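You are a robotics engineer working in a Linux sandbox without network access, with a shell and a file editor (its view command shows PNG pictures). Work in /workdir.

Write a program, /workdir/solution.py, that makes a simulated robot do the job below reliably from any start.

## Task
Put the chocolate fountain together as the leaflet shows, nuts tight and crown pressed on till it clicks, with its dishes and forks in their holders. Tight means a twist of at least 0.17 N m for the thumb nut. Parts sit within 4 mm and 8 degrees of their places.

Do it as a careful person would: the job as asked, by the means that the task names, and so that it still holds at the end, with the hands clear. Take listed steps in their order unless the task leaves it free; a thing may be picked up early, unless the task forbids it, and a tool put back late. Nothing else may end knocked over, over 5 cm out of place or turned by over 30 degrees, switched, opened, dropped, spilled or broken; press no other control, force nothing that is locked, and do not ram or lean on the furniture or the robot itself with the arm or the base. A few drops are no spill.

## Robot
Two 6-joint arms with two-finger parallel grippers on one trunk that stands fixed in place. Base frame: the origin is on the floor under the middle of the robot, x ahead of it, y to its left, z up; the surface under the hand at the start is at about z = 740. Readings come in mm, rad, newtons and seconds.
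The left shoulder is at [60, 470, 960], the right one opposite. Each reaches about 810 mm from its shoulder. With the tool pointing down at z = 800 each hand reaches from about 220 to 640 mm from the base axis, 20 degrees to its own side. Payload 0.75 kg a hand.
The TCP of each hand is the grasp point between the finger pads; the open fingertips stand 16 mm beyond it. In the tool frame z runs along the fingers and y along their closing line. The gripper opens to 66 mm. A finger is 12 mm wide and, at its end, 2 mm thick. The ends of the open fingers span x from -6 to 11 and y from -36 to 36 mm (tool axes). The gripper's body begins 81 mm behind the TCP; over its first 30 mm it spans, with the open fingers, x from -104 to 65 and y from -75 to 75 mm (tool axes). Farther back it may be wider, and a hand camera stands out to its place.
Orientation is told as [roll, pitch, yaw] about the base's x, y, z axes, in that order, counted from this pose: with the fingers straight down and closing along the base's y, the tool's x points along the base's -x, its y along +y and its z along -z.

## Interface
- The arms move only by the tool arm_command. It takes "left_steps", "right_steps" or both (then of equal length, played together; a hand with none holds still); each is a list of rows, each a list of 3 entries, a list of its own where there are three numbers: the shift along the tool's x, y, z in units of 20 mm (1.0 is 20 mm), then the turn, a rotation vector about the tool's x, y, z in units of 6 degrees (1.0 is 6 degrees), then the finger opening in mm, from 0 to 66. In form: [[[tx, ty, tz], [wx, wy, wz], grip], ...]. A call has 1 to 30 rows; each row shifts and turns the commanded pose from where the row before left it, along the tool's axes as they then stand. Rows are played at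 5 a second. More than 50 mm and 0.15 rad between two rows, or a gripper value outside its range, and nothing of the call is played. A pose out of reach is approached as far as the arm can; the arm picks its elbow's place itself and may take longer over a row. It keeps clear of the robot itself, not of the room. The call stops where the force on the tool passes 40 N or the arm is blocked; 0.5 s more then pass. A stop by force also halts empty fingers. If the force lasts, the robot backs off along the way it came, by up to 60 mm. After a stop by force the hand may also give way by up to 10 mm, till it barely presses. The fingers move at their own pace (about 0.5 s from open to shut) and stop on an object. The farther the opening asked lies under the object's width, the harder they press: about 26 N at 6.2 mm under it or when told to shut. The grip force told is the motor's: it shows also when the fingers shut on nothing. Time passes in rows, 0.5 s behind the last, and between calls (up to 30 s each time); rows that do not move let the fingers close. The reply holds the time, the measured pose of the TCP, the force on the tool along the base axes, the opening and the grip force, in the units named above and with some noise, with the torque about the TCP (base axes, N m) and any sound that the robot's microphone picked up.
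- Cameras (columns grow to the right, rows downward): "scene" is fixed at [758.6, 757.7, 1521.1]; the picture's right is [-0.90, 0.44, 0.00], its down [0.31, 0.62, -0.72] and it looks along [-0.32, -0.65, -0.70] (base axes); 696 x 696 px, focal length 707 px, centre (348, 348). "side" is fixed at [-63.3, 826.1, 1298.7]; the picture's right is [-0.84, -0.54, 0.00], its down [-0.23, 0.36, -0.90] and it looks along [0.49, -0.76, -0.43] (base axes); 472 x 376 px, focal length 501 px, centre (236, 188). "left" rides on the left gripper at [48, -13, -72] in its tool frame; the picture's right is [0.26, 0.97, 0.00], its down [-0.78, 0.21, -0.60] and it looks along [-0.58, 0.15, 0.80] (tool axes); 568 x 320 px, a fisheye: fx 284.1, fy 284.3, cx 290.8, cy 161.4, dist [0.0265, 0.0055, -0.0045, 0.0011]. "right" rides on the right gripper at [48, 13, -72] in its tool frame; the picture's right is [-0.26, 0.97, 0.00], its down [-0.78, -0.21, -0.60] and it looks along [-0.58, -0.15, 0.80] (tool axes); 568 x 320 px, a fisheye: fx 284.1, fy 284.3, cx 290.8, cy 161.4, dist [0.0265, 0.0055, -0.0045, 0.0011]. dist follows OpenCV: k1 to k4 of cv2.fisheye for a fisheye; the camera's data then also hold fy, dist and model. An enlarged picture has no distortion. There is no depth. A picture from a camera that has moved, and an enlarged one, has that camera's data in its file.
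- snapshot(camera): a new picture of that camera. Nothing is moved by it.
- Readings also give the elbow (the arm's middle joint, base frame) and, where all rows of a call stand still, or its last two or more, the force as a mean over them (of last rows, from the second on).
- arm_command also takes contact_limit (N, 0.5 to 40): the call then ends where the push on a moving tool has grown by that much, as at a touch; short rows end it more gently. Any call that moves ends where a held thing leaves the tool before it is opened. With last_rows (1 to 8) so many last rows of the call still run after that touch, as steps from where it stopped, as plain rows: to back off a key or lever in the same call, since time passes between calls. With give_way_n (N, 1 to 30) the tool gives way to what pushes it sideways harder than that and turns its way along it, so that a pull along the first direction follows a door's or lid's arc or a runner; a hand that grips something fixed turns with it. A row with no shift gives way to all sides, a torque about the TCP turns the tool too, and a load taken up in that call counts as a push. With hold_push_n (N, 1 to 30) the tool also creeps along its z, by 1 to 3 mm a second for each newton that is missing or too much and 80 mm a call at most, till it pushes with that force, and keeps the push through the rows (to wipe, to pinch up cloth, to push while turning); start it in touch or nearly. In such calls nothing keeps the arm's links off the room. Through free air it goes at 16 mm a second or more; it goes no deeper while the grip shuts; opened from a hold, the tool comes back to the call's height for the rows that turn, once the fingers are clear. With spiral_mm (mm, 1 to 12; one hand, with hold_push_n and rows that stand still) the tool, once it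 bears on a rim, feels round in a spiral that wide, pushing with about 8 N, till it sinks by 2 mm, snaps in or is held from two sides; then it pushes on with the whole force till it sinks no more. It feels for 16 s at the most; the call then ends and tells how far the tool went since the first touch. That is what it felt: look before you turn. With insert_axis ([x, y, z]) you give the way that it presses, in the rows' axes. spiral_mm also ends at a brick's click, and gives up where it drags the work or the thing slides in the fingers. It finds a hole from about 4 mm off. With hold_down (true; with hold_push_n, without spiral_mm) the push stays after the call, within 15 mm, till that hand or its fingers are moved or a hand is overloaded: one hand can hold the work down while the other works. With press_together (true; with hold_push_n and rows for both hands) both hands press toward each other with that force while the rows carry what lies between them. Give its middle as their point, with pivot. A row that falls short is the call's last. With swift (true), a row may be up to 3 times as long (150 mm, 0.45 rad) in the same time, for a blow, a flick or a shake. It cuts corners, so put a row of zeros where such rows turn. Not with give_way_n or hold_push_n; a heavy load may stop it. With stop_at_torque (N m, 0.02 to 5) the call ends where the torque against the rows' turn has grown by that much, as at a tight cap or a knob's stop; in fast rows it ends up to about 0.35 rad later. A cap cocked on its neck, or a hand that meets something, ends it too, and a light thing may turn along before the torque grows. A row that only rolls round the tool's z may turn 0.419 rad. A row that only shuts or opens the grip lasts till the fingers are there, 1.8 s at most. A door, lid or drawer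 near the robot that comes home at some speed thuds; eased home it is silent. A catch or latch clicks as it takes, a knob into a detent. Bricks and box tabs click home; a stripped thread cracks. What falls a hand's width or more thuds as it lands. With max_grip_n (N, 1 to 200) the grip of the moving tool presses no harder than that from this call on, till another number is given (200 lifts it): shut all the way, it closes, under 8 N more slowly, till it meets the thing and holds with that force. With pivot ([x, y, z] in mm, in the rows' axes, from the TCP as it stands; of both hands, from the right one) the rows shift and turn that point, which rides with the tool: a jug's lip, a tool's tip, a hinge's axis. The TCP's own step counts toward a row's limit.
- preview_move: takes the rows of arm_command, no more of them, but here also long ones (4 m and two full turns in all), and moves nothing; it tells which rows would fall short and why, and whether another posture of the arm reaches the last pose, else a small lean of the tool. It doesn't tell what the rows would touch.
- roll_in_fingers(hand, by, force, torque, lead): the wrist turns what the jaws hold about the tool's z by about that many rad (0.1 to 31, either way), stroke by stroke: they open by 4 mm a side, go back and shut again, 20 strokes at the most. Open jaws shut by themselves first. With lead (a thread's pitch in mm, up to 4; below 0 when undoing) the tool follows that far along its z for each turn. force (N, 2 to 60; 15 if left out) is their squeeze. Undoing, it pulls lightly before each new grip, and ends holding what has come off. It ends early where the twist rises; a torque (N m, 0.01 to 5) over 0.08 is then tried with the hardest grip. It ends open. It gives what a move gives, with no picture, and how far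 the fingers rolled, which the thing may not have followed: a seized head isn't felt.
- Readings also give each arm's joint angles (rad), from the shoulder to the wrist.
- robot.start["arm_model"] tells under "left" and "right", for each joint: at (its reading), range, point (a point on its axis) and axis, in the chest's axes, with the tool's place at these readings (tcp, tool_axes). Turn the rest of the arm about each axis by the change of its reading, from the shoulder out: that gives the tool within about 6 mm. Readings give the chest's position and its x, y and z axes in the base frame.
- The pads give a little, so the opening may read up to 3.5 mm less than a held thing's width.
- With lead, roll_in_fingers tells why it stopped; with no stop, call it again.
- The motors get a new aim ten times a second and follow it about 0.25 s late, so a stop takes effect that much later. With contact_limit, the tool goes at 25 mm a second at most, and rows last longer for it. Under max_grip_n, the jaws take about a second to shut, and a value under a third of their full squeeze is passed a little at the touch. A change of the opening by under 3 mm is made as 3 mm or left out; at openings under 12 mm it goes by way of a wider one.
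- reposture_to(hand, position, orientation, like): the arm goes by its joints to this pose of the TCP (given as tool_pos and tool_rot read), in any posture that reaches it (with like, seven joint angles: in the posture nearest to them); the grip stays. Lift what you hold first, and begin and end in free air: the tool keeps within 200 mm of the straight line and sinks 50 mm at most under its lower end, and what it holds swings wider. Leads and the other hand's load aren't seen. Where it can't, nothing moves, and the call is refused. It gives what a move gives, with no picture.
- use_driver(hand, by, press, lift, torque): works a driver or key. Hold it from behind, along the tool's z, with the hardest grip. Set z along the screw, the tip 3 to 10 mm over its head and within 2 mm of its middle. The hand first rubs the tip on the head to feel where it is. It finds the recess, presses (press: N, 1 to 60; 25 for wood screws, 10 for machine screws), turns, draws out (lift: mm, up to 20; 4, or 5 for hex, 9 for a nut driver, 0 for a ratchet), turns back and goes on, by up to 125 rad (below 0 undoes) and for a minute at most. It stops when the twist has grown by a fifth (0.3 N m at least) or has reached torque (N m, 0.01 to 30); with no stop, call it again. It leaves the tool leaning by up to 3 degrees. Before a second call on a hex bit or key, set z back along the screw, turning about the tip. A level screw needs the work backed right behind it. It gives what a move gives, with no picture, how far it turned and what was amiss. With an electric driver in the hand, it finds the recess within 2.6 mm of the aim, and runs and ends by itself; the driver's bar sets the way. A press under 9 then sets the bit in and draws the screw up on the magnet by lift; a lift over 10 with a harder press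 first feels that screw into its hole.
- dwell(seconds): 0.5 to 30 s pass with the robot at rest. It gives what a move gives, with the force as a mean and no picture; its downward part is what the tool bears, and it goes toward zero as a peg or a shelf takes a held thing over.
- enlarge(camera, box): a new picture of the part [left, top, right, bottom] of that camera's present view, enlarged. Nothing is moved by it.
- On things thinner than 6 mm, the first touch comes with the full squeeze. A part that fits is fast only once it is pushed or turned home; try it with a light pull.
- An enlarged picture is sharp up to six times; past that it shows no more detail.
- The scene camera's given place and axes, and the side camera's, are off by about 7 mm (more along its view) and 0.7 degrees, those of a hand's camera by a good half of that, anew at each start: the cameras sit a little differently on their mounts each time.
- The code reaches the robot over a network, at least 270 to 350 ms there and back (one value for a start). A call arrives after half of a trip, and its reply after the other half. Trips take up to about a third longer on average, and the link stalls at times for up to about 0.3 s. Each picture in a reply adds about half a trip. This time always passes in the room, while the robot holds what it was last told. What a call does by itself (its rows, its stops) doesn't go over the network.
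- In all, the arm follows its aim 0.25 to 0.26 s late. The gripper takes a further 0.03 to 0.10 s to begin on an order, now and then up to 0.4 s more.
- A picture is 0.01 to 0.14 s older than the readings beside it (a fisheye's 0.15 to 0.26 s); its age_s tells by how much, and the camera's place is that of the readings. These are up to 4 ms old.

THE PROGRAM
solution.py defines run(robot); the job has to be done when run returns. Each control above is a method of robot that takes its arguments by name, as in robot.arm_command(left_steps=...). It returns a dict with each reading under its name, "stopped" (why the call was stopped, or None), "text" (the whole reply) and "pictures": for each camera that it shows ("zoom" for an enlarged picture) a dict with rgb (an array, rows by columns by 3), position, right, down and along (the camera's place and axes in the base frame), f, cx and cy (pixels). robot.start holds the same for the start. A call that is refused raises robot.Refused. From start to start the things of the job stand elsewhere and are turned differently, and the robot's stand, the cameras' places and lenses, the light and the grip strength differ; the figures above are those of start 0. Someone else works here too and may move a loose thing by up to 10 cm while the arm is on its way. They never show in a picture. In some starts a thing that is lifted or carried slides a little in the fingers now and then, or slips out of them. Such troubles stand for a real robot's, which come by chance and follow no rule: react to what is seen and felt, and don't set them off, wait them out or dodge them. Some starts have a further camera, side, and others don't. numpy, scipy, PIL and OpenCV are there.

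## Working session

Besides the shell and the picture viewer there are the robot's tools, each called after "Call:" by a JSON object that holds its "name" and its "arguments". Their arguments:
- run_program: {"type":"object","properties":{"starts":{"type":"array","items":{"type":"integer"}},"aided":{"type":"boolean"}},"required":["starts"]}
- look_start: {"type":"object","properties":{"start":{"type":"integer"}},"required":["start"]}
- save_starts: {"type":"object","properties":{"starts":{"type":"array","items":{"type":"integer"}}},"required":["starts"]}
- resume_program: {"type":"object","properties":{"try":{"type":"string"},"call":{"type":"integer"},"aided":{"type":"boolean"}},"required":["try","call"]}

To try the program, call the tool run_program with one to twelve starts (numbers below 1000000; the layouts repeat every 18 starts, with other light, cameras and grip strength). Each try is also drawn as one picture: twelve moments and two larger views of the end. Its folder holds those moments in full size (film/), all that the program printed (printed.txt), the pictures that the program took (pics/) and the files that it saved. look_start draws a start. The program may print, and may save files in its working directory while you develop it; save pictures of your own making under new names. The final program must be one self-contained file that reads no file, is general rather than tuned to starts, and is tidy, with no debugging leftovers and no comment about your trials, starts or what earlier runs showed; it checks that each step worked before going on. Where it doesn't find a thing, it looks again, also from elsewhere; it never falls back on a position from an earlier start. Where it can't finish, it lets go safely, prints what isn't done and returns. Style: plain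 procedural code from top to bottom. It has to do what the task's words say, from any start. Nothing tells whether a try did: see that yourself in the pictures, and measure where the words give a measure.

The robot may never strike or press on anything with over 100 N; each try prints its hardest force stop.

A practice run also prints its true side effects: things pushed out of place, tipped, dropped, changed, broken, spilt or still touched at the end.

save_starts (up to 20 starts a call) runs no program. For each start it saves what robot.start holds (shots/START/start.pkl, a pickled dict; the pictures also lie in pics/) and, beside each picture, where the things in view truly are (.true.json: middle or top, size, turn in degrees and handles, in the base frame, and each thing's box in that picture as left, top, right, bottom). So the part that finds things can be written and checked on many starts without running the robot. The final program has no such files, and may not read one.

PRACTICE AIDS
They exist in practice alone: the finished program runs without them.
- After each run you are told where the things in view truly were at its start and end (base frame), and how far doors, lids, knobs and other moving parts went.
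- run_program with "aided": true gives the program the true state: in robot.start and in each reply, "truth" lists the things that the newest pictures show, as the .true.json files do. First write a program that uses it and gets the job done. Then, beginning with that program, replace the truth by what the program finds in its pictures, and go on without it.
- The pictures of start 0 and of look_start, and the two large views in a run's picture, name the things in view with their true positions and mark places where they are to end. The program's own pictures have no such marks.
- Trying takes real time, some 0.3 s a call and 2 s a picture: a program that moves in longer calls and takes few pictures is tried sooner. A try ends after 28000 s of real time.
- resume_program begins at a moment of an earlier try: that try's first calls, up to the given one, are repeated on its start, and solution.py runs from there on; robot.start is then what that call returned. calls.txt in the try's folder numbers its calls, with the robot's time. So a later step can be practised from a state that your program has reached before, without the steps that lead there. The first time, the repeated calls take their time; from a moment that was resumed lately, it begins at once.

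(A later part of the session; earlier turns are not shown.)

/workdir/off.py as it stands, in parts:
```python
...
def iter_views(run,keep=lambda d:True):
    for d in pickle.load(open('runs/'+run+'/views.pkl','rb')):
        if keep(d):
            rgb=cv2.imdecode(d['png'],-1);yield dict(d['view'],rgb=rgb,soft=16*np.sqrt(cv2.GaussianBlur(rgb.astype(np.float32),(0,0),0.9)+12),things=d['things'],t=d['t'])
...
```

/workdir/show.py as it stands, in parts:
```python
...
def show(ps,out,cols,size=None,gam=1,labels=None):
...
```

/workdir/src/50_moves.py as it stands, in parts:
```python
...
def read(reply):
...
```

Call:
{"name": "run_program", "arguments": {"starts": [0,1,2,3,4,5,6,7,8,9,13,17], "aided": true}}

```text
start 0: the program ran to its end; ended at 624 s after 270 calls; force stops 0; side effects: none; picture: runs/038_start0/film.png
truly, at the start (base frame, mm): fountain bowl middle [549.0, 384.0, 770.0], turned 89.0 degrees; fountain tower middle [319.0, 385.0, 837.0], turned -104.0 degrees; fountain auger middle [660.0, -30.0, 845.0], turned -90.0 degrees; large fountain tier middle [581.0, -239.0, 769.0], turned -93.0 degrees; medium fountain tier middle [602.0, -394.0, 769.0], turned -155.0 degrees; small fountain tier middle [425.0, -227.0, 769.0], turned 113.0 degrees; sprinkle dish middle [350.0, -40.0, 770.0], turned -90.0 degrees; sprinkle dish middle [306.0, -235.0, 770.0], turned 94.0 degrees; dipping fork middle [658.0, 208.0, 831.0], turned -90.0 degrees; dipping fork middle [660.0, 150.0, 831.0], turned -90.0 degrees; dipping fork middle [658.0, 88.0, 831.0], turned -90.0 degrees; dipping fork middle [659.0, 28.0, 831.0], turned -90.0 degrees; thumb nut middle [292.0, 195.0, 753.0], turned 79.0 degrees; thumb nut middle [308.0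, 245.0, 759.0], turned -57.0 degrees; fountain crown middle [369.0, 241.0, 775.0], turned -37.0 degrees; fountain base middle [515.0, 30.0, 798.0], turned -90.0 degrees
truly, at the end (base frame, mm): fountain bowl middle [549.0, 384.0, 770.0], turned 89.0 degrees; fountain tower middle [487.0, 319.0, 811.0], turned 139.0 degrees; fountain auger middle [556.0, 27.0, 915.0], turned -71.0 degrees; large fountain tier middle [581.0, -239.0, 769.0], turned -93.0 degrees; medium fountain tier middle [602.0, -394.0, 769.0], turned -155.0 degrees; small fountain tier middle [425.0, -227.0, 769.0], turned 113.0 degrees; sprinkle dish middle [355.0, 90.0, 770.0], turned 75.0 degrees; sprinkle dish middle [306.0, -235.0, 770.0], turned 94.0 degrees; dipping fork middle [658.0, 208.0, 831.0], turned -90.0 degrees; dipping fork middle [660.0, 150.0, 831.0], turned -90.0 degrees; dipping fork middle [659.0, 88.0, 831.0], turned -90.0 degrees; dipping fork middle [659.0, 28.0, 831.0], turned -90.0 degrees; thumb nut middle [340.0, 188.0, 759.0], turned 102.0 degrees; thumb nut middle [386.0, 188.0, 759.0], turned -81.0 degrees; fountain crown middle [368.0, 242.0, 775.0], turned -37.0 degrees; fountain base middle [515.0, 30.0, 798.0], turned -90.0 degrees

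start 1: the simulator could not run this start; take another

start 2: the simulator could not run this start; take another

start 3: the program ran to its end; ended at 660 s after 285 calls; force stops 0; side effects: none; picture: runs/038_start3/film.png
truly, at the start (base frame, mm): fountain bowl middle [576.0, 366.0, 770.0], turned -54.0 degrees; fountain tower middle [375.0, 370.0, 837.0], turned -90.0 degrees; fountain auger middle [660.0, -30.0, 845.0], turned -90.0 degrees; large fountain tier middle [595.0, -280.0, 769.0], turned -90.0 degrees; medium fountain tier middle [439.0, -399.0, 769.0], turned 95.0 degrees; small fountain tier middle [333.0, -230.0, 769.0], turned -116.0 degrees; sprinkle dish middle [329.0, -20.0, 770.0], turned 61.0 degrees; sprinkle dish middle [438.0, -261.0, 770.0], turned 157.0 degrees; dipping fork middle [659.0, 208.0, 831.0], turned -90.0 degrees; dipping fork middle [660.0, 150.0, 831.0], turned -90.0 degrees; dipping fork middle [659.0, 88.0, 831.0], turned -90.0 degrees; dipping fork middle [659.0, 28.0, 831.0], turned -90.0 degrees; thumb nut middle [330.0, 251.0, 759.0], turned -36.0 degrees; thumb nut middle [395.0, 148.0, 759.0], turned -136.0 degrees; fountain crown middle [315.0, 62.0, 775.0], turned 47.0 degrees; fountain base middle [515.0, 30.0, 798.0], turned -90.0 degrees
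truly, at the end (base frame, mm): fountain bowl middle [513.0, 472.0, 770.0], turned -177.0 degrees; fountain tower middle [395.0, 342.0, 837.0], turned -90.0 degrees; fountain auger middle [659.0, -30.0, 845.0], turned -73.0 degrees; large fountain tier middle [595.0, -280.0, 769.0], turned -90.0 degrees; medium fountain tier middle [439.0, -399.0, 769.0], turned 95.0 degrees; small fountain tier middle [333.0, -230.0, 769.0], turned -116.0 degrees; sprinkle dish middle [325.0, 45.0, 770.0], turned 108.0 degrees; sprinkle dish middle [438.0, -261.0, 770.0], turned 157.0 degrees; dipping fork middle [659.0, 208.0, 831.0], turned -90.0 degrees; dipping fork middle [660.0, 150.0, 831.0], turned -90.0 degrees; dipping fork middle [659.0, 88.0, 831.0], turned -90.0 degrees; dipping fork middle [659.0, 28.0, 831.0], turned -90.0 degrees; thumb nut middle [390.0, 203.0, 759.0], turned -50.0 degrees; thumb nut middle [506.0, 8.0, 829.0], turned 168.0 degrees; fountain crown middle [627.0, -61.0, 775.0], turned 34.0 degrees

start 4: the program crashed; ended at 682 s after 288 calls; force stops 0; side effects: none; picture: runs/038_start4/film.png
truly, at the start (base frame, mm): fountain bowl middle [605.0, 399.0, 770.0], turned 40.0 degrees; fountain tower middle [402.0, 334.0, 837.0], turned -84.0 degrees; fountain auger middle [660.0, -30.0, 845.0], turned -90.0 degrees; large fountain tier middle [595.0, -280.0, 769.0], turned -90.0 degrees; medium fountain tier middle [375.0, -382.0, 769.0], turned 58.0 degrees; small fountain tier middle [377.0, -232.0, 769.0], turned -156.0 degrees; sprinkle dish middle [350.0, -40.0, 770.0], turned -90.0 degrees; sprinkle dish middle [338.0, 33.0, 770.0], turned -7.0 degrees; dipping fork middle [658.0, 208.0, 831.0], turned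 -90.0 degrees; dipping fork middle [660.0, 150.0, 831.0], turned -90.0 degrees; dipping fork middle [659.0, 88.0, 831.0], turned -90.0 degrees; dipping fork middle [659.0, 28.0, 831.0], turned -90.0 degrees; thumb nut middle [368.0, 118.0, 759.0], turned 104.0 degrees; thumb nut middle [315.0, 350.0, 759.0], turned -24.0 degrees; fountain crown middle [309.0, 154.0, 775.0], turned -148.0 degrees; fountain base middle [515.0, 30.0, 798.0], turned -90.0 degrees
truly, at the end (base frame, mm): fountain bowl middle [515.0, 29.0, 840.0], turned 90.0 degrees; fountain tower middle [516.0, 30.0, 910.0], turned -90.0 degrees; fountain auger middle [629.0, -39.0, 825.0], turned -169.0 degrees; large fountain tier middle [576.0, -292.0, 769.0], turned -90.0 degrees; medium fountain tier middle [375.0, -382.0, 769.0], turned 58.0 degrees; small fountain tier middle [377.0, -232.0, 769.0], turned -156.0 degrees; sprinkle dish middle [350.0, -40.0, 770.0], turned -90.0 degrees; sprinkle dish middle [338.0, 33.0, 770.0], turned -7.0 degrees; dipping fork middle [659.0, 208.0, 831.0], turned -90.0 degrees; dipping fork middle [660.0, 150.0, 831.0], turned -90.0 degrees; dipping fork middle [659.0, 88.0, 831.0], turned -90.0 degrees; dipping fork middle [659.0, 28.0, 831.0], turned -90.0 degrees; thumb nut middle [344.0, -122.0, 759.0], turned 160.0 degrees; thumb nut middle [499.0, 95.0, 836.0], turned -4.0 degrees; fountain crown middle [309.0, 154.0, 775.0], turned -148.0 degrees; fountain leaflet middle [821.0, -310.0, 873.0], turned -95.0 degrees
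[92] the bowl is not where it was
Traceback (most recent call last):
  File "solution.py", line 2153, in run
    try: main(Counting(robot))
         ~~~~^^^^^^^^^^^^^^^^^
  File "solution.py", line 2247, in main
    try: survey(); drop_test(STEPS[k], rng, recs); break
                   ~~~~~~~~~^^^^^^^^^^^^^^^^^^^^^
  File "solution.py", line 2219, in drop_test
    B = np.array([x['centre'] for x in T if x['name'] == 'fountain base'][0]); B[2] = 752
                 ~~~~~~~~~~~~~~~~~~~~~~~~~~~~~~~~~~~~~~~~~~~~~~~~~~~~~~~~^^^
IndexError: list index out of range

start 5: the program ran to its end; ended at 473 s after 230 calls; force stops 0; side effects: none; picture: runs/038_start5/film.png
truly, at the start (base frame, mm): fountain bowl middle [566.0, 303.0, 770.0], turned -89.0 degrees; fountain tower middle [328.0, 311.0, 837.0], turned 8.0 degrees; fountain auger middle [610.0, -80.0, 845.0], turned -90.0 degrees; large fountain tier middle [504.0, -302.0, 769.0], turned 5.0 degrees; medium fountain tier middle [321.0, -450.0, 769.0], turned 166.0 degrees; small fountain tier middle [327.0, -291.0, 769.0], turned 105.0 degrees; sprinkle dish middle [254.0, 81.0, 770.0], turned 88.0 degrees; sprinkle dish middle [300.0, -180.0, 770.0], turned -90.0 degrees; dipping fork middle [608.0, 158.0, 831.0], turned -90.0 degrees; dipping fork middle [610.0, 100.0, 831.0], turned -90.0 degrees; dipping fork middle [608.0, 38.0, 831.0], turned -90.0 degrees; dipping fork middle [609.0, -22.0, 831.0], turned -90.0 degrees; thumb nut middle [331.0, 86.0, 759.0], turned 21.0 degrees; thumb nut middle [292.0, 199.0, 759.0], turned 128.0 degrees; fountain crown middle [266.0, 10.0, 775.0], turned 19.0 degrees; fountain base middle [465.0, -20.0, 798.0], turned -90.0 degrees
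truly, at the end (base frame, mm): fountain bowl middle [465.0, -20.0, 840.0], turned -90.0 degrees; fountain tower middle [524.0, -38.0, 868.0], turned 59.0 degrees; fountain auger middle [610.0, -80.0, 845.0], turned -90.0 degrees; large fountain tier middle [504.0, -302.0, 769.0], turned 5.0 degrees; medium fountain tier middle [321.0, -450.0, 769.0], turned 166.0 degrees; small fountain tier middle [419.0, -154.0, 800.0], turned 68.0 degrees; sprinkle dish middle [311.0, 134.0, 770.0], turned 56.0 degrees; sprinkle dish middle [321.0, -182.0, 770.0], turned -95.0 degrees; dipping fork middle [608.0, 158.0, 831.0], turned -90.0 degrees; dipping fork middle [610.0, 100.0, 831.0], turned -90.0 degrees; dipping fork middle [609.0, 38.0, 831.0], turned -90.0 degrees; dipping fork middle [609.0, -22.0, 831.0], turned -90.0 degrees; thumb nut middle [331.0, 86.0, 759.0], turned 21.0 degrees; thumb nut middle [292.0, 199.0, 759.0], turned 128.0 degrees; fountain crown middle [271.0, 14.0, 775.0], turned 18.0 degrees; fountain base middle [465.0, -20.0, 798.0], turned -90.0 degrees

start 6: the program ran to its end; ended at 643 s after 267 calls; force stops 0; side effects: none; picture: runs/038_start6/film.png
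truly, at the start (base frame, mm): fountain bowl middle [617.0, 356.0, 770.0], turned 12.0 degrees; fountain tower middle [422.0, 369.0, 837.0], turned 116.0 degrees; fountain auger middle [660.0, -30.0, 845.0], turned -90.0 degrees; large fountain tier middle [595.0, -280.0, 769.0], turned -90.0 degrees; medium fountain tier middle [433.0, -364.0, 769.0], turned -19.0 degrees; small fountain tier middle [439.0, -231.0, 769.0], turned 73.0 degrees; sprinkle dish middle [368.0, -37.0, 770.0], turned -18.0 degrees; sprinkle dish middle [386.0, 121.0, 770.0], turned 172.0 degrees; dipping fork middle [659.0, 208.0, 831.0], turned -90.0 degrees; dipping fork middle [661.0, 153.0, 831.0], turned -90.0 degrees; dipping fork middle [659.0, 88.0, 831.0], turned -90.0 degrees; dipping fork middle [659.0, 28.0, 831.0], turned -90.0 degrees; thumb nut middle [290.0, 123.0, 753.0], turned -14.0 degrees; thumb nut middle [305.0, 385.0, 759.0], turned 42.0 degrees; fountain crown middle [339.0, 207.0, 775.0], turned -133.0 degrees; fountain base middle [515.0, 30.0, 798.0], turned -90.0 degrees
truly, at the end (base frame, mm): fountain bowl middle [594.0, 451.0, 770.0], turned -112.0 degrees; fountain tower middle [343.0, 260.0, 772.0], turned 45.0 degrees; fountain auger middle [625.0, 4.0, 845.0], turned -95.0 degrees; large fountain tier middle [595.0, -280.0, 769.0], turned -90.0 degrees; medium fountain tier middle [433.0, -364.0, 769.0], turned -19.0 degrees; small fountain tier middle [439.0, -231.0, 769.0], turned 73.0 degrees; sprinkle dish middle [368.0, -37.0, 770.0], turned -18.0 degrees; sprinkle dish middle [514.0, 182.0, 782.0], turned 171.0 degrees; dipping fork middle [659.0, 208.0, 831.0], turned -90.0 degrees; dipping fork middle [661.0, 153.0, 831.0], turned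 -90.0 degrees; dipping fork middle [659.0, 88.0, 831.0], turned -90.0 degrees; dipping fork middle [659.0, 28.0, 831.0], turned -90.0 degrees; thumb nut middle [365.0, 189.0, 765.0], turned 61.0 degrees; thumb nut middle [388.0, 332.0, 759.0], turned 48.0 degrees; fountain crown middle [336.0, 204.0, 775.0], turned -131.0 degrees

start 7: the program ran to its end; ended at 1242 s after 488 calls; force stops 0; side effects: none; picture: runs/038_start7/film.png
truly, at the start (base frame, mm): fountain bowl middle [586.0, 382.0, 770.0], turned -63.0 degrees; fountain tower middle [380.0, 349.0, 837.0], turned 101.0 degrees; fountain auger middle [660.0, -30.0, 845.0], turned -90.0 degrees; large fountain tier middle [582.0, -262.0, 769.0], turned -84.0 degrees; medium fountain tier middle [478.0, -446.0, 769.0], turned 39.0 degrees; small fountain tier middle [318.0, -312.0, 769.0], turned -175.0 degrees; sprinkle dish middle [331.0, -25.0, 770.0], turned 2.0 degrees; sprinkle dish middle [315.0, -144.0, 770.0], turned -135.0 degrees; dipping fork middle [658.0, 208.0, 831.0], turned -90.0 degrees; dipping fork middle [661.0, 153.0, 831.0], turned -90.0 degrees; dipping fork middle [659.0, 88.0, 831.0], turned -90.0 degrees; dipping fork middle [659.0, 28.0, 831.0], turned -90.0 degrees; thumb nut middle [302.0, 159.0, 759.0], turned 123.0 degrees; thumb nut middle [314.0, 338.0, 759.0], turned -98.0 degrees; fountain crown middle [310.0, 222.0, 775.0], turned -97.0 degrees; fountain base middle [515.0, 30.0, 798.0], turned -90.0 degrees
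truly, at the end (base frame, mm): fountain bowl middle [515.0, 29.0, 840.0], turned -90.0 degrees; fountain tower middle [516.0, 29.0, 910.0], turned 90.0 degrees; fountain auger middle [552.0, 10.0, 918.0], turned -77.0 degrees; large fountain tier middle [582.0, -262.0, 769.0], turned -84.0 degrees; medium fountain tier middle [478.0, -446.0, 769.0], turned 39.0 degrees; small fountain tier middle [318.0, -312.0, 769.0], turned -175.0 degrees; sprinkle dish middle [352.0, 371.0, 778.0], turned 141.0 degrees; sprinkle dish middle [315.0, -144.0, 770.0], turned -135.0 degrees; dipping fork middle [459.0, 129.0, 770.0], turned -87.0 degrees; dipping fork middle [661.0, 153.0, 831.0], turned -90.0 degrees; dipping fork middle [659.0, 88.0, 831.0], turned -90.0 degrees; dipping fork middle [659.0, 28.0, 831.0], turned -90.0 degrees; thumb nut middle [302.0, 159.0, 759.0], turned 123.0 degrees; thumb nut middle [454.0, 151.0, 811.0], turned -85.0 degrees; fountain crown middle [310.0, 222.0, 775.0], turned -97.0 degrees

start 8: the simulator could not run this start; take another

start 9: the program ran to its end; ended at 544 s after 227 calls; force stops 0; side effects: none; picture: runs/038_start9/film.png
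truly, at the start (base frame, mm): fountain bowl middle [611.0, 352.0, 770.0], turned 69.0 degrees; fountain tower middle [378.0, 246.0, 837.0], turned -27.0 degrees; fountain auger middle [660.0, -80.0, 845.0], turned -90.0 degrees; large fountain tier middle [572.0, -307.0, 769.0], turned -95.0 degrees; medium fountain tier middle [535.0, -490.0, 769.0], turned -61.0 degrees; small fountain tier middle [340.0, -289.0, 769.0], turned -142.0 degrees; sprinkle dish middle [333.0, -76.0, 770.0], turned 77.0 degrees; sprinkle dish middle [445.0, -354.0, 770.0], turned -150.0 degrees; dipping fork middle [658.0, 158.0, 831.0], turned -90.0 degrees; dipping fork middle [660.0, 103.0, 831.0], turned -90.0 degrees; dipping fork middle [658.0, 38.0, 831.0], turned -90.0 degrees; dipping fork middle [658.0, -22.0, 831.0], turned -90.0 degrees; thumb nut middle [287.0, 120.0, 752.0], turned 88.0 degrees; thumb nut middle [344.0, 358.0, 759.0], turned -7.0 degrees; fountain crown middle [320.0, -1.0, 775.0], turned -108.0 degrees; fountain base middle [515.0, -20.0, 798.0], turned -90.0 degrees
truly, at the end (base frame, mm): fountain bowl middle [555.0, 421.0, 770.0], turned 132.0 degrees; fountain tower middle [379.0, -9.0, 830.0], turned -90.0 degrees; fountain auger middle [568.0, -29.0, 915.0], turned -85.0 degrees; large fountain tier middle [572.0, -307.0, 769.0], turned -95.0 degrees; medium fountain tier middle [535.0, -490.0, 769.0], turned -61.0 degrees; small fountain tier middle [340.0, -289.0, 769.0], turned -142.0 degrees; sprinkle dish middle [333.0, -76.0, 770.0], turned 77.0 degrees; sprinkle dish middle [445.0, -354.0, 770.0], turned -150.0 degrees; dipping fork middle [658.0, 158.0, 831.0], turned -90.0 degrees; dipping fork middle [660.0, 103.0, 831.0],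 turned -90.0 degrees; dipping fork middle [658.0, 38.0, 831.0], turned -90.0 degrees; dipping fork middle [659.0, -22.0, 831.0], turned -90.0 degrees; thumb nut middle [287.0, 120.0, 752.0], turned 88.0 degrees; thumb nut middle [435.0, 285.0, 759.0], turned 3.0 degrees; fountain crown middle [316.0, -1.0, 777.0], turned -108.0 degrees

start 13: the program ran to its end; ended at 1480 s after 588 calls; force stops 0; side effects: none; picture: runs/038_start13/film.png
truly, at the start (base frame, mm): fountain bowl middle [541.0, 401.0, 770.0], turned -169.0 degrees; fountain tower middle [375.0, 370.0, 837.0], turned -90.0 degrees; fountain auger middle [660.0, -30.0, 845.0], turned -90.0 degrees; large fountain tier middle [579.0, -246.0, 769.0], turned -177.0 degrees; medium fountain tier middle [423.0, -418.0, 769.0], turned -126.0 degrees; small fountain tier middle [403.0, -239.0, 769.0], turned 33.0 degrees; sprinkle dish middle [368.0, 252.0, 770.0], turned -14.0 degrees; sprinkle dish middle [371.0, -70.0, 770.0], turned -131.0 degrees; dipping fork middle [659.0, 208.0, 831.0], turned -90.0 degrees; dipping fork middle [660.0, 150.0, 831.0], turned -90.0 degrees; dipping fork middle [659.0, 88.0, 831.0], turned -90.0 degrees; dipping fork middle [659.0, 28.0, 831.0], turned -90.0 degrees; thumb nut middle [280.0, -40.0, 752.0], turned 92.0 degrees; thumb nut middle [440.0, 262.0, 759.0], turned 171.0 degrees; fountain crown middle [305.0, 21.0, 775.0], turned -156.0 degrees; fountain base middle [515.0, 30.0, 798.0], turned -90.0 degrees
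truly, at the end (base frame, mm): fountain bowl middle [516.0, 29.0, 840.0], turned 90.0 degrees; fountain tower middle [515.0, 31.0, 910.0], turned -90.0 degrees; fountain auger middle [339.0, -53.0, 761.0], turned -47.0 degrees; large fountain tier middle [556.0, -34.0, 868.0], turned 177.0 degrees; medium fountain tier middle [423.0, -418.0, 769.0], turned -126.0 degrees; small fountain tier middle [445.0, -144.0, 792.0], turned -5.0 degrees; sprinkle dish middle [510.0, 185.0, 788.0], turned -45.0 degrees; sprinkle dish middle [371.0, -70.0, 770.0], turned -131.0 degrees; dipping fork middle [659.0, 208.0, 831.0], turned -90.0 degrees; dipping fork middle [656.0, 152.0, 831.0], turned -90.0 degrees; dipping fork middle [659.0, 88.0, 831.0], turned -90.0 degrees; dipping fork middle [659.0, 28.0, 831.0], turned -90.0 degrees; thumb nut middle [279.0, -39.0, 753.0], turned 92.0 degrees; thumb nut middle [496.0, 95.0, 836.0], turned 173.0 degrees; fountain crown middle [352.0, 53.0, 771.0], turned 152.0 degrees; fountain base middle [515.0, 30.0, 798.0], turned -90.0 degrees

start 17: the program ran to its end; ended at 400 s after 194 calls; force stops 0; side effects: cf crown on the floor; picture: runs/038_start17/film.png
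truly, at the start (base frame, mm): fountain bowl middle [554.0, 344.0, 770.0], turned -180.0 degrees; fountain tower middle [375.0, 370.0, 837.0], turned -90.0 degrees; fountain auger middle [660.0, -30.0, 845.0], turned -90.0 degrees; large fountain tier middle [595.0, -280.0, 769.0], turned -90.0 degrees; medium fountain tier middle [478.0, -431.0, 769.0], turned 57.0 degrees; small fountain tier middle [330.0, -337.0, 769.0], turned -113.0 degrees; sprinkle dish middle [313.0, -54.0, 770.0], turned 154.0 degrees; sprinkle dish middle [354.0, 153.0, 770.0], turned 176.0 degrees; dipping fork middle [659.0, 208.0, 831.0], turned -90.0 degrees; dipping fork middle [660.0, 150.0, 831.0], turned -90.0 degrees; dipping fork middle [659.0, 88.0, 831.0], turned -90.0 degrees; dipping fork middle [659.0, 28.0, 831.0], turned -90.0 degrees; thumb nut middle [305.0, 419.0, 759.0], turned -36.0 degrees; thumb nut middle [357.0, -190.0, 759.0], turned -9.0 degrees; fountain crown middle [380.0, 246.0, 775.0], turned -1.0 degrees; fountain base middle [515.0, 30.0, 798.0], turned -90.0 degrees
truly, at the end (base frame, mm): fountain bowl middle [516.0, 30.0, 840.0], turned 90.0 degrees; fountain tower middle [423.0, 40.0, 879.0], turned -89.0 degrees; fountain auger middle [660.0, -30.0, 845.0], turned -90.0 degrees; large fountain tier middle [595.0, -280.0, 769.0], turned -90.0 degrees; medium fountain tier middle [478.0, -431.0, 769.0], turned 57.0 degrees; small fountain tier middle [437.0, -265.0, 769.0], turned -85.0 degrees; sprinkle dish middle [330.0, -162.0, 770.0], turned -21.0 degrees; sprinkle dish middle [354.0, 153.0, 770.0], turned 176.0 degrees; dipping fork middle [659.0, 208.0, 831.0], turned -90.0 degrees; dipping fork middle [660.0, 150.0, 831.0], turned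 -90.0 degrees; dipping fork middle [659.0, 88.0, 831.0], turned -90.0 degrees; dipping fork middle [659.0, 28.0, 831.0], turned -90.0 degrees; thumb nut middle [305.0, 419.0, 759.0], turned -36.0 degrees; thumb nut middle [358.0, -192.0, 759.0], turned -9.0 degrees; fountain crown middle [-431.0, 1013.0, 19.0], turned 104.0 degrees; fountain base middle [515.0, 30.0, 798.0], turned -90.0 degrees
```

```bash
cd /workdir && for s in 0 3 4 5 6 7 9 13 17; do echo "== $s"; grep -E "FELL|TROUBLE|no plan|\] end" runs/038_start$s/log.txt | cut -c1-170; done; ls runs/038_start1 runs/038_start2 2>&1 | head -20
```

```text
== 0
[115] end dropped
[129] FELL tower from [-36.69 125.46 135.86] to [-28. 289.  59.] tilt 65 yaw 139.0
[173] end dropped
[188] FELL nut from [-131.28  158.64  105.43] to [-129.  158.    7.] tilt 0 yaw -81.0
[232] end dropped
[248] FELL nut from [-220.9   160.17   48.84] to [-175.  158.    7.] tilt 180 yaw 102.0
[290] end dropped
[306] FELL crown from [-147.21  211.03   58.49] to [-147.  212.   23.] tilt 0 yaw -37.0
[355] end dropped
[369] FELL auger from [ 40.03  -3.71 223.62] to [ 41.  -3. 163.] tilt 0 yaw -71.0
[481] end there is no free way for the left arm
[623] no plan bowl
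== 3
[112] end dropped
[124] FELL tower from [-120.75  311.3    58.84] to [-120.  312.   85.] tilt 0 yaw -90.0
[166] end dropped
[180] FELL nut from [-126.24  172.39   81.62] to [-125.  173.    7.] tilt 0 yaw -50.0
[228] end dropped
[244] FELL nut from [ -9.83 -23.19 119.68] to [ -8. -22.  77.] tilt 0 yaw 168.0
[287] end dropped
[301] FELL crown from [-34.17 -50.57 172.42] to [112. -91.  23.] tilt 72 yaw 34.0
[346] end dropped
[360] FELL auger from [144.02 -58.84  87.52] to [144. -60.  93.] tilt 0 yaw -73.0
[484] end dropped
[501] FELL dish from [-104.95   13.39  113.16] to [-190.   15.   18.] tilt 180 yaw 108.0
[630] end there is no free way for the left arm
== 4
[92] TROUBLE the bowl is not where it was
[268] end dropped
[283] FELL nut from [-16.17  69.27 119.24] to [-16.  65.  84.] tilt 21 yaw -4.0
[327] end dropped
[340] FELL auger from [ 75.53 -36.62 211.09] to [114. -69.  73.] tilt 139 yaw -169.0
[502] end dropped
[522] FELL nut from [-174.59 -152.37   63.47] to [-171. -152.    7.] tilt 0 yaw 160.0
[668] end dropped
== 5
[187] end dropped
[202] FELL tower from [-34.19  57.57 179.78] to [ 59. -18. 116.] tilt 78 yaw 59.0
[233] no plan nut
[243] no plan fork
[281] end the right arm was stopped in row 5 (right hand): the held thing left the tool; the commanded pose is now the measured one
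[294] FELL dish from [-34.19  57.57 179.78] to [-144. -162.   18.] tilt 0 yaw -95.0
[338] end dropped
[353] FELL dish from [-153.43  152.97   43.86] to [-154.  154.   18.] tilt 0 yaw 56.0
[391] end dropped
[408] FELL crown from [-194.34   35.22   80.9 ] to [-194.   34.   23.] tilt 0 yaw 18.0
[454] end dropped
[467] FELL small tier from [ -46.8  -146.46  181.33] to [ -46. -134.   48.] tilt 21 yaw 68.0
== 6
[114] end dropped
[128] FELL tower from [-29.   141.26 118.83] to [-172.  230.   20.] tilt 94 yaw 45.0
[171] end dropped
[184] FELL nut from [-129.71  304.54  108.65] to [-127.  302.    7.] tilt 0 yaw 48.0
[233] end dropped
[247] FELL nut from [-147.76  150.45   93.11] to [-150.  159.   13.] tilt 90 yaw 61.0
[259] no plan crown
[300] end dropped
[314] FELL auger from [110.23 -22.05 119.57] to [110. -26.  93.] tilt 0 yaw -95.0
[465] end dropped
[480] FELL dish from [ -2.41 151.76  59.31] to [ -1. 152.  30.] tilt 0 yaw 171.0
[612] end there is no free way for the left arm
== 7
[241] end dropped
[255] FELL nut from [-61.09 122.36 130.66] to [-213.  129.    7.] tilt 0 yaw 123.0
[300] end dropped
[314] FELL auger from [ 41.13 -21.21 243.79] to [ 37. -20. 166.] tilt 0 yaw -77.0
[406] no plan nut
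[499] no plan large tier
[599] no plan medium tier
[700] no plan small tier
[817] no plan crown
[957] end dropped
[972] FELL dish from [-30.96 169.41 136.96] to [-163.  341.   26.] tilt 90 yaw 141.0
[1117] end dropped
[1131] FELL fork from [ 20.79 103.26 147.99] to [-56.  99.  18.] tilt 90 yaw -87.0
[1236] no plan fork
== 9
[117] end dropped
[132] FELL tower from [-22.08  24.24 143.73] to [-136.   11.   78.] tilt 103 yaw -90.0
[190] end dropped
[203] FELL nut from [-81.03 305.71  72.16] to [-80. 305.   7.] tilt 0 yaw 3.0
[223] no plan nut
[234] no plan crown
[276] end dropped
[289] FELL auger from [ 81.62 -20.54 162.31] to [ 53.  -9. 163.] tilt 0 yaw -85.0
[384] no plan dish
[514] end there is no free way for the left arm
== 13
[289] end dropped
[304] FELL nut from [-13.61  65.51 129.72] to [-16.  66.  84.] tilt 22 yaw -173.0
[351] end dropped
[366] FELL auger from [-22.6  -33.14 307.56] to [-176.  -83.    9.] tilt 90 yaw -47.0
[495] no plan nut
[635] end dropped
[651] FELL large tier from [ 17.82 -32.45 319.08] to [ 40. -64. 116.] tilt 132 yaw 177.0
[778] no plan medium tier
[917] end dropped
[931] FELL small tier from [ -67.07 -165.81  176.61] to [ -70. -174.   40.] tilt 44 yaw -5.0
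[1067] end dropped
[1086] FELL crown from [-194.57    1.22   75.93] to [-163.   23.   19.] tilt 84 yaw 152.0
[1212] end dropped
[1232] FELL dish from [-10.09 157.21  36.38] to [ -5. 155.  36.] tilt 15 yaw -45.0
[1327] no plan fork
[1459] end dropped
[1474] FELL fork from [144.77 119.19  62.48] to [141. 122.  79.] tilt 4 yaw -90.0
== 17
[184] end dropped
[198] FELL tower from [ -1.5   45.04 146.75] to [-92.  10. 127.] tilt 70 yaw -89.0
[218] no plan nut
[226] no plan fork
[268] end dropped
[280] FELL dish from [-105.85 -166.94   97.85] to [-185. -192.   18.] tilt 180 yaw -21.0
[292] no plan dish
[330] end dropped
[343] FELL crown from [-106.74  173.26  212.11] to [-946.  983. -733.] tilt 84 yaw 104.0
[380] end dropped
[394] FELL small tier from [ -78.07 -295.14   85.74] to [ -78. -295.   17.] tilt 0 yaw -85.0
runs/038_start1:
cp_00p.pkl
cp_01p.pkl
cp_cal.pkl
log.txt
ov
pics
printed.txt
solution.py

runs/038_start2:
cp_00p.pkl
cp_cal.pkl
log.txt
ov
pics
printed.txt
solution.py
```

```bash
cd /workdir && tail -n 3 runs/038_start1/log.txt runs/038_start2/log.txt runs/038_start8/log.txt | cut -c1-200; for f in runs/03[4-7]*/printed.txt; do grep -H -B6 -A2 -E "TROUBLE.*(left the tool|slipped)" $f | cut -c1-230 | sed 's/runs\///; s/printed.txt//'; done | head -90
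```

```text
==> runs/038_start1/log.txt <==
[305] end dropped
   TEXT ['heard: thud, thud, thud']
[320] FELL auger from [ -9.96  -7.2  271.46] to [ 404. -251. -743.] tilt 90 yaw -174.0

==> runs/038_start2/log.txt <==
   TEXT ['heard: thud']
[291] end dropped
[305] FELL fork from [148.81  57.1  134.07] to [144.  65.  79.] tilt 5 yaw -80.0

==> runs/038_start8/log.txt <==
[438] PLAN dish left True
[449] close dish left o44 0.88 n263 [-135.01  -78.89    0.88] lean [-0.26  0.12] yaw -0.00
[452] close dish left o45 0.89 n274 [-134.99  -78.99    0.65] lean [-0.13  0.14] yaw -0.00
037_start105/-[94] PLAN bowl left direct 1.4 [ 59.81 358.2   -0.16] [ 0.  0. 70.]
037_start105/-[103] close bowl left o12 0.94 n159 [ 60.32 358.11  -0.08] lean [-0.03 -0.16] yaw 125.02
037_start105/-[106] close bowl left o13 0.93 n139 [ 60.22 358.11  -0.33] lean [-0.02 -0.17] yaw 125.05
037_start105/-[112] miss [ 0.88 -1.01  0.76] width 1.5
037_start105/-[115] held bowl left o14 0.84 n112 [ 66.18 359.93  45.82] lean [ 0.06 -1.82] yaw 128.20
037_start105/-   TEXT ['heard: thud'] ['heard']
037_start105/:[120] TROUBLE the left arm was stopped in row 16 (left hand): the held thing left the tool; the commanded pose is now the measured one
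037_start105/-[129] held bowl left o15 0.17 n76 [  3.54 418.33  46.63] lean [2.71 9.88] yaw 160.68
037_start105/-[129] held bowl left o16 0.19 n69 [  4.08 419.17  51.58] lean [ 7.8  12.38] yaw 162.20
037_start26/-[79] BASE 0.73 1267 [-0.04  0.04 -0.  ] lean [-0.  0.] yaw 0.01
037_start26/-[93] above bowl left o11 0.90 n289 [ 81.84 327.51  -1.25] lean [0.1  0.06] yaw 21.11
037_start26/-[93] PLAN bowl left direct 1.2 [ 81.84 327.51  -1.25] [ 0.  0. 70.]
037_start26/-[102] close bowl left o12 0.90 n167 [ 80.86 327.59  -1.37] lean [0.22 0.09] yaw 20.89
037_start26/-[105] close bowl left o13 0.83 n120 [ 80.67 327.18  -1.7 ] lean [0.26 0.16] yaw 20.98
037_start26/-[111] miss [0.89 0.54 0.23] width 1.8
037_start26/:[114] TROUBLE the left arm was stopped in row 9 (left hand): the held thing left the tool; the commanded pose is now the measured one
037_start26/-[120] held bowl left o14 0.22 n117 [ 47.8  395.3   48.83] lean [-4.37  6.08] yaw 26.86
037_start26/-[120] held bowl left o15 0.19 n114 [ 46.17 395.24  50.35] lean [2.17 8.8 ] yaw 27.30
037_start46/-[1493] PLAN dish left direct 2.9 [-181.68  -68.39    0.04] [  0. 152.  12.]
037_start46/-[1506] close dish left o210 0.87 n268 [-181.55  -68.74   -0.1 ] lean [0.   0.03] yaw -0.49
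037_start46/-[1509] close dish left o211 0.88 n277 [-181.63  -68.93   -0.26] lean [0.04 0.  ] yaw -0.49
037_start46/-[1515] miss [-0.21  0.77 -1.04] width 49.8
037_start46/-[1519] held dish left o212 0.73 n271 [-181.39  -68.56   50.27] lean [-0.37  0.12] yaw -0.28
037_start46/-   TEXT ['heard: thud, thud'] ['heard']
037_start46/:[1524] TROUBLE the left arm was stopped in row 10 (left hand): the held thing left the tool; the commanded pose is now the measured one
037_start46/-[1533] BASE 0.77 605 [-0.01  0.02 -0.  ] lean [ 0. -0.] yaw -0.00
037_start46/-[1612] PLAN dish right relay 4.8 [ -40.37 -299.39   -0.2 ] [-160.  -60.    0.]
037_start58/-[1335] BASE 0.79 840 [0.1 0.1 0. ] lean [0. 0.] yaw 0.00
037_start58/-[1335] PLAN small tier right direct 3.0 [-143.56 -259.97   -0.02] [  0.04   0.47 188.89]
037_start58/-[1344] close small tier right o169 0.84 n222 [-145.68 -260.7    -0.46] lean [-0.1  -0.04] yaw -3.67
037_start58/-[1347] close small tier right o170 0.91 n222 [-145.57 -260.44   -0.46] lean [-0.1  -0.01] yaw -3.67
037_start58/-[1354] miss [1.19 0.41 0.67] width 33.8
037_start58/-[1358] held small tier right o171 0.84 n190 [-141.49 -259.52   49.82] lean [-0.92 -0.16] yaw -3.96
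037_start58/:[1361] TROUBLE the right arm was stopped in row 6 (right hand): the held thing left the tool; the commanded pose is now the measured one
037_start58/-[1371] BASE 0.79 841 [0. 0. 0.] lean [0. 0.] yaw 0.00
037_start58/-[1371] PLAN small tier right direct 2.9 [-127.8  -249.1    -0.09] [  0.04   0.47 188.89]
037_start65/-[118] above bowl left o14 0.92 n288 [ -9.54 380.98  -0.2 ] lean [-0.16  0.23] yaw 159.30
037_start65/-[118] PLAN bowl left direct 1.1 [ -9.54 380.98  -0.2 ] [ 0.  0. 70.]
037_start65/-[125] close bowl left o15 0.94 n161 [-10.07 382.08  -0.72] lean [-0.06  0.16] yaw 159.22
037_start65/-[128] close bowl left o16 0.94 n146 [-10.   381.99  -0.87] lean [-0.04  0.12] yaw 159.26
037_start65/-[137] miss [-0.22 -0.19 -0.33] width 1.8
037_start65/-[140] held bowl left o17 0.84 n138 [-18.9  382.81  43.85] lean [ 0.35 -1.2 ] yaw 155.92
037_start65/:[144] TROUBLE the left arm was stopped in row 6 (left hand): the held thing left the tool; the commanded pose is now the measured one
037_start65/-[150] held bowl left o18 0.21 n116 [ 45.98 420.1   37.47] lean [3.61 5.85] yaw 169.57
037_start65/-[150] held bowl left o19 0.23 n116 [ 45.45 420.59  38.83] lean [4.58 5.02] yaw 169.57
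037_start77/-[971] stroke [-0.58 -0.48 -0.35] [-0.98 -1.1  -0.02] w 23.8 lag 43.2 tw 0.16 []
037_start77/-[975] stroke [-0.75  0.46 -0.46] [-1.45 -2.37 -0.25] w 23.8 lag 34.6 tw 0.22 []
037_start77/-[979] stroke [-0.36  0.37  0.11] [-1.57 -1.6   0.27] w 23.8 lag 41.0 tw 0.16 []
037_start77/-[984] stroke [ 0.38  0.14 -0.37] [-1.5  -1.82 -0.17] w 23.8 lag 25.1 tw 0.21 []
037_start77/-[985] screw nut right o107 0.86 n189 [ -3.49 -57.4   79.92] lean [ 0.03 -0.01] yaw -0.00
037_start77/-[990] stroke [-2.18  0.4  -0.54] [-2.43  3.26 -0.64] w 21.8 lag 48.0 tw 0.19 []
037_start77/:[995] TROUBLE the right arm was stopped in row 6 (right hand): the held thing left the tool; the commanded pose is now the measured one
037_start77/-[1006] BASE 0.29 642 [-0.42 -0.53 -0.  ] lean [-0. -0.] yaw -0.83
037_start77/-[1006] BASE 0.76 637 [-8.11 -6.73 -0.  ] lean [-0.  0.] yaw -2.62
```

```bash
cd /workdir && cat geo0.py | head -20; cat show.py; cat > t36.py <<'E'
exec(open('off.py').read())
from show import show
import sys
ims=[];lab=[]
for s in (0,3,5,6,7,9,13,17):
    recs=pickle.load(open('runs/038_start%d/recs.pkl'%s,'rb'))
    want={}
    for i,r in enumerate(recs):
        if r['truth'] and 'close' in r and (r['truth']['tilt']>3 and r['truth']['tilt']<179 or r['truth']['c'][2]>90): want[r['close'][-1]]='%d.%d %s t%d'%(s,i,r['name'],r['truth']['tilt'])
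    for v in iter_views('038_start%d'%s,lambda d:d['id'] in want):
        ims.append((255*(v['rgb']/255)**.75).astype(np.uint8));lab.append(want[v['id']])
print(len(ims))
show(ims,'pics/m1.png',6,300,1,lab)
E
python3 t36.py
```

```text
import pickle,json,glob,time,sys
for f in sorted(glob.glob('src/*.py')): exec(compile(open(f).read(),f,'exec'))
from show import show
np.set_printoptions(suppress=True,linewidth=200,precision=2)
shp=make_shape
def truth(s):
    allt={}
    for f in glob.glob(f'shots/{s}/pics/*.true.json'):
        for x in json.load(open(f))['things']: allt[(x['name'],tuple(x['centre']))]=x
    return list(allt.values())
def draw(v,uvs,im=None,col=(0,255,0)):
    im=v['rgb'].copy() if im is None else im
    for p in uvs:
        if abs(p[0])<5000 and abs(p[1])<5000: cv2.circle(im,(int(round(p[0]*16)),int(round(p[1]*16))),12,col,-1,cv2.LINE_AA,4)
    return im
def rpose(r,h):
    a=r[h+'_tool_rot'];return frame(r[h+'_tool_pos'],turn(EZ*a[2])@turn(EY*a[1])@turn(EX*a[0])@DOWN)
import pickle,sys,numpy as np
from PIL import Image,ImageDraw
def show(ps,out,cols,size=None,gam=1,labels=None):
    ims=[Image.fromarray((255*(p/255.)**gam).astype(np.uint8)) for p in ps]
    if size: ims=[i.resize((size,int(size*i.height/i.width)),Image.LANCZOS) for i in ims]
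    w=max(i.width for i in ims);h=max(i.height for i in ims)
    W=Image.new('RGB',(w*cols,h*((len(ims)+cols-1)//cols)))
    for k,i in enumerate(ims):
        W.paste(i,((k%cols)*w,(k//cols)*h))
        if labels: ImageDraw.Draw(W).text(((k%cols)*w+3,(k//cols)*h+3),str(labels[k]),fill=(255,255,0))
    W.save(out)
if __name__=='__main__':
    P=pickle.load(open(sys.argv[1],'rb'));idx=eval(sys.argv[2])
    show([P[i]['rgb'] for i in idx],sys.argv[6] if len(sys.argv)>6 else 'pics/m1.png',int(sys.argv[3]),int(sys.argv[4]) or None,float(sys.argv[5]),['%d %s'%(i,P[i]['tag']) for i in idx])
22
```

View /workdir/pics/m1.png

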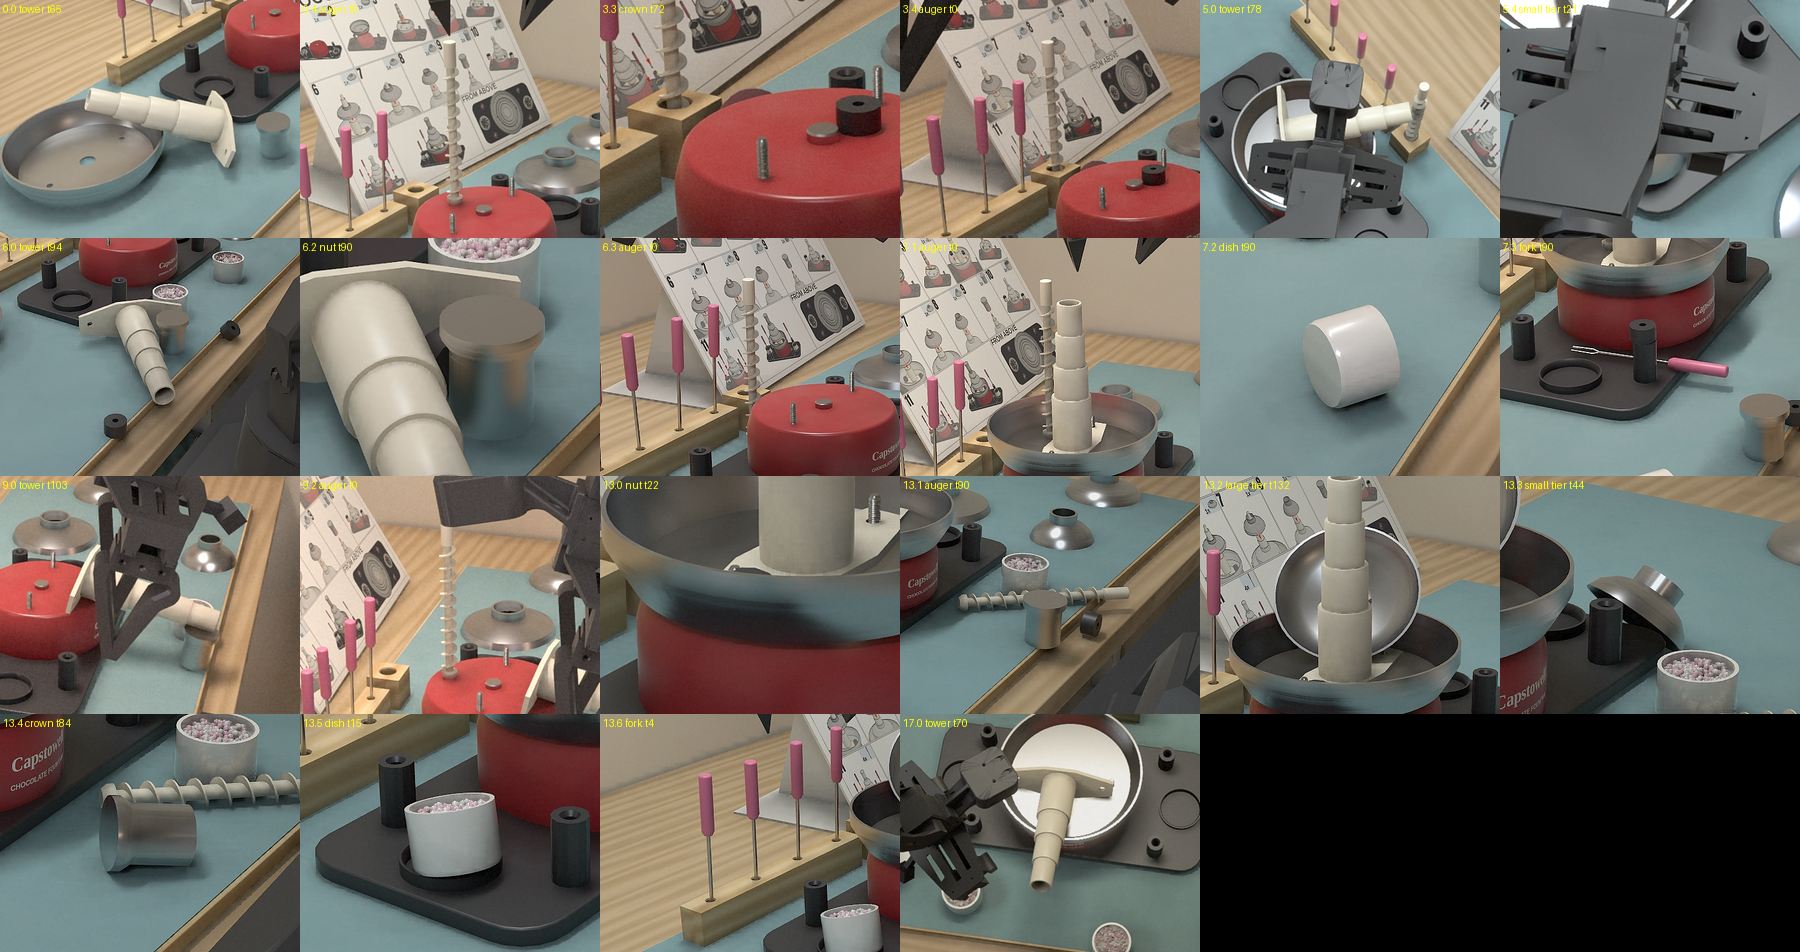

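```bash
cd /workdir && for d in shots/*; do ls $d/pics | grep -q side || echo -n "noside:$d "; done; ls shots | wc -l; ls shots | tr '\n' ' '; cat dev/noside.py; cat ed.py; free -m; du -sh runs; df -h . | tail -1
```

```text
18
0 1 10 11 12 13 14 15 16 17 2 3 4 5 6 7 8 9 cameras['side']['known']=False
def sub(f,a,b):
    import glob
    f=glob.glob('src/%s*'%f)[0] if '/' not in f else f
    s=open(f).read(); assert s.count(a)==1,(f,a,s.count(a))
    open(f,'w').write(s.replace(a,b))
def func(f,name,new):
    import glob,re
    f=glob.glob('src/%s*'%f)[0] if '/' not in f else f
    s=open(f).read(); a=s.index('def %s('%name); m=re.search(r'\n\n\n(?=\S)',s[a:]); b=a+m.start()+1 if m else len(s)
    open(f,'w').write(s[:a]+new.strip('\n')+'\n'+s[b:] if new.strip() else s[:a]+s[b+2:])
               total        used        free      shared  buff/cache   available
Mem:            3984         367        2869          13         986        3617
Swap:              0           0           0
7.2G	runs
/dev/vda        252G  8.7G   73G  11% /
```

Call:
{"name": "save_starts", "arguments": {"starts": [1000,1001,1002,1003,2004,3005,4006,50007,60008,123456,234567,345678,456789,999999,777777,31415]}}

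```text
shots/1000: start.pkl, pics/000_scene.true.json, pics/000_right.true.json, pics/000_left.true.json, pics/000_side.true.json
shots/1001: start.pkl, pics/000_scene.true.json, pics/000_right.true.json, pics/000_left.true.json, pics/000_side.true.json
shots/1002: start.pkl, pics/000_scene.true.json, pics/000_right.true.json, pics/000_left.true.json, pics/000_side.true.json
shots/1003: start.pkl, pics/000_scene.true.json, pics/000_right.true.json, pics/000_left.true.json, pics/000_side.true.json
shots/2004: start.pkl, pics/000_scene.true.json, pics/000_right.true.json, pics/000_left.true.json, pics/000_side.true.json
shots/3005: start.pkl, pics/000_scene.true.json, pics/000_right.true.json, pics/000_left.true.json, pics/000_side.true.json
shots/4006: start.pkl, pics/000_scene.true.json, pics/000_right.true.json, pics/000_left.true.json, pics/000_side.true.json
shots/50007: start.pkl, pics/000_scene.true.json, pics/000_right.true.json, pics/000_left.true.json, pics/000_side.true.json
shots/60008: start.pkl, pics/000_scene.true.json, pics/000_right.true.json, pics/000_left.true.json, pics/000_side.true.json
shots/123456: start.pkl, pics/000_scene.true.json, pics/000_right.true.json, pics/000_left.true.json, pics/000_side.true.json
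shots/234567: start.pkl, pics/000_scene.true.json, pics/000_right.true.json, pics/000_left.true.json, pics/000_side.true.json
shots/345678: start.pkl, pics/000_scene.true.json, pics/000_right.true.json, pics/000_left.true.json, pics/000_side.true.json
shots/456789: start.pkl, pics/000_scene.true.json, pics/000_right.true.json, pics/000_left.true.json, pics/000_side.true.json
shots/999999: start.pkl, pics/000_scene.true.json, pics/000_right.true.json, pics/000_left.true.json, pics/000_side.true.json
shots/777777: start.pkl, pics/000_scene.true.json, pics/000_right.true.json, pics/000_left.true.json, pics/000_side.true.json
shots/31415: start.pkl, pics/000_scene.true.json, pics/000_right.true.json, pics/000_left.true.json, pics/000_side.true.json
```

```bash
cd /workdir && for d in shots/*; do ls $d/pics | grep -q side || echo -n "noside:$d "; done; ls shots | wc -l
```

```text
34
```

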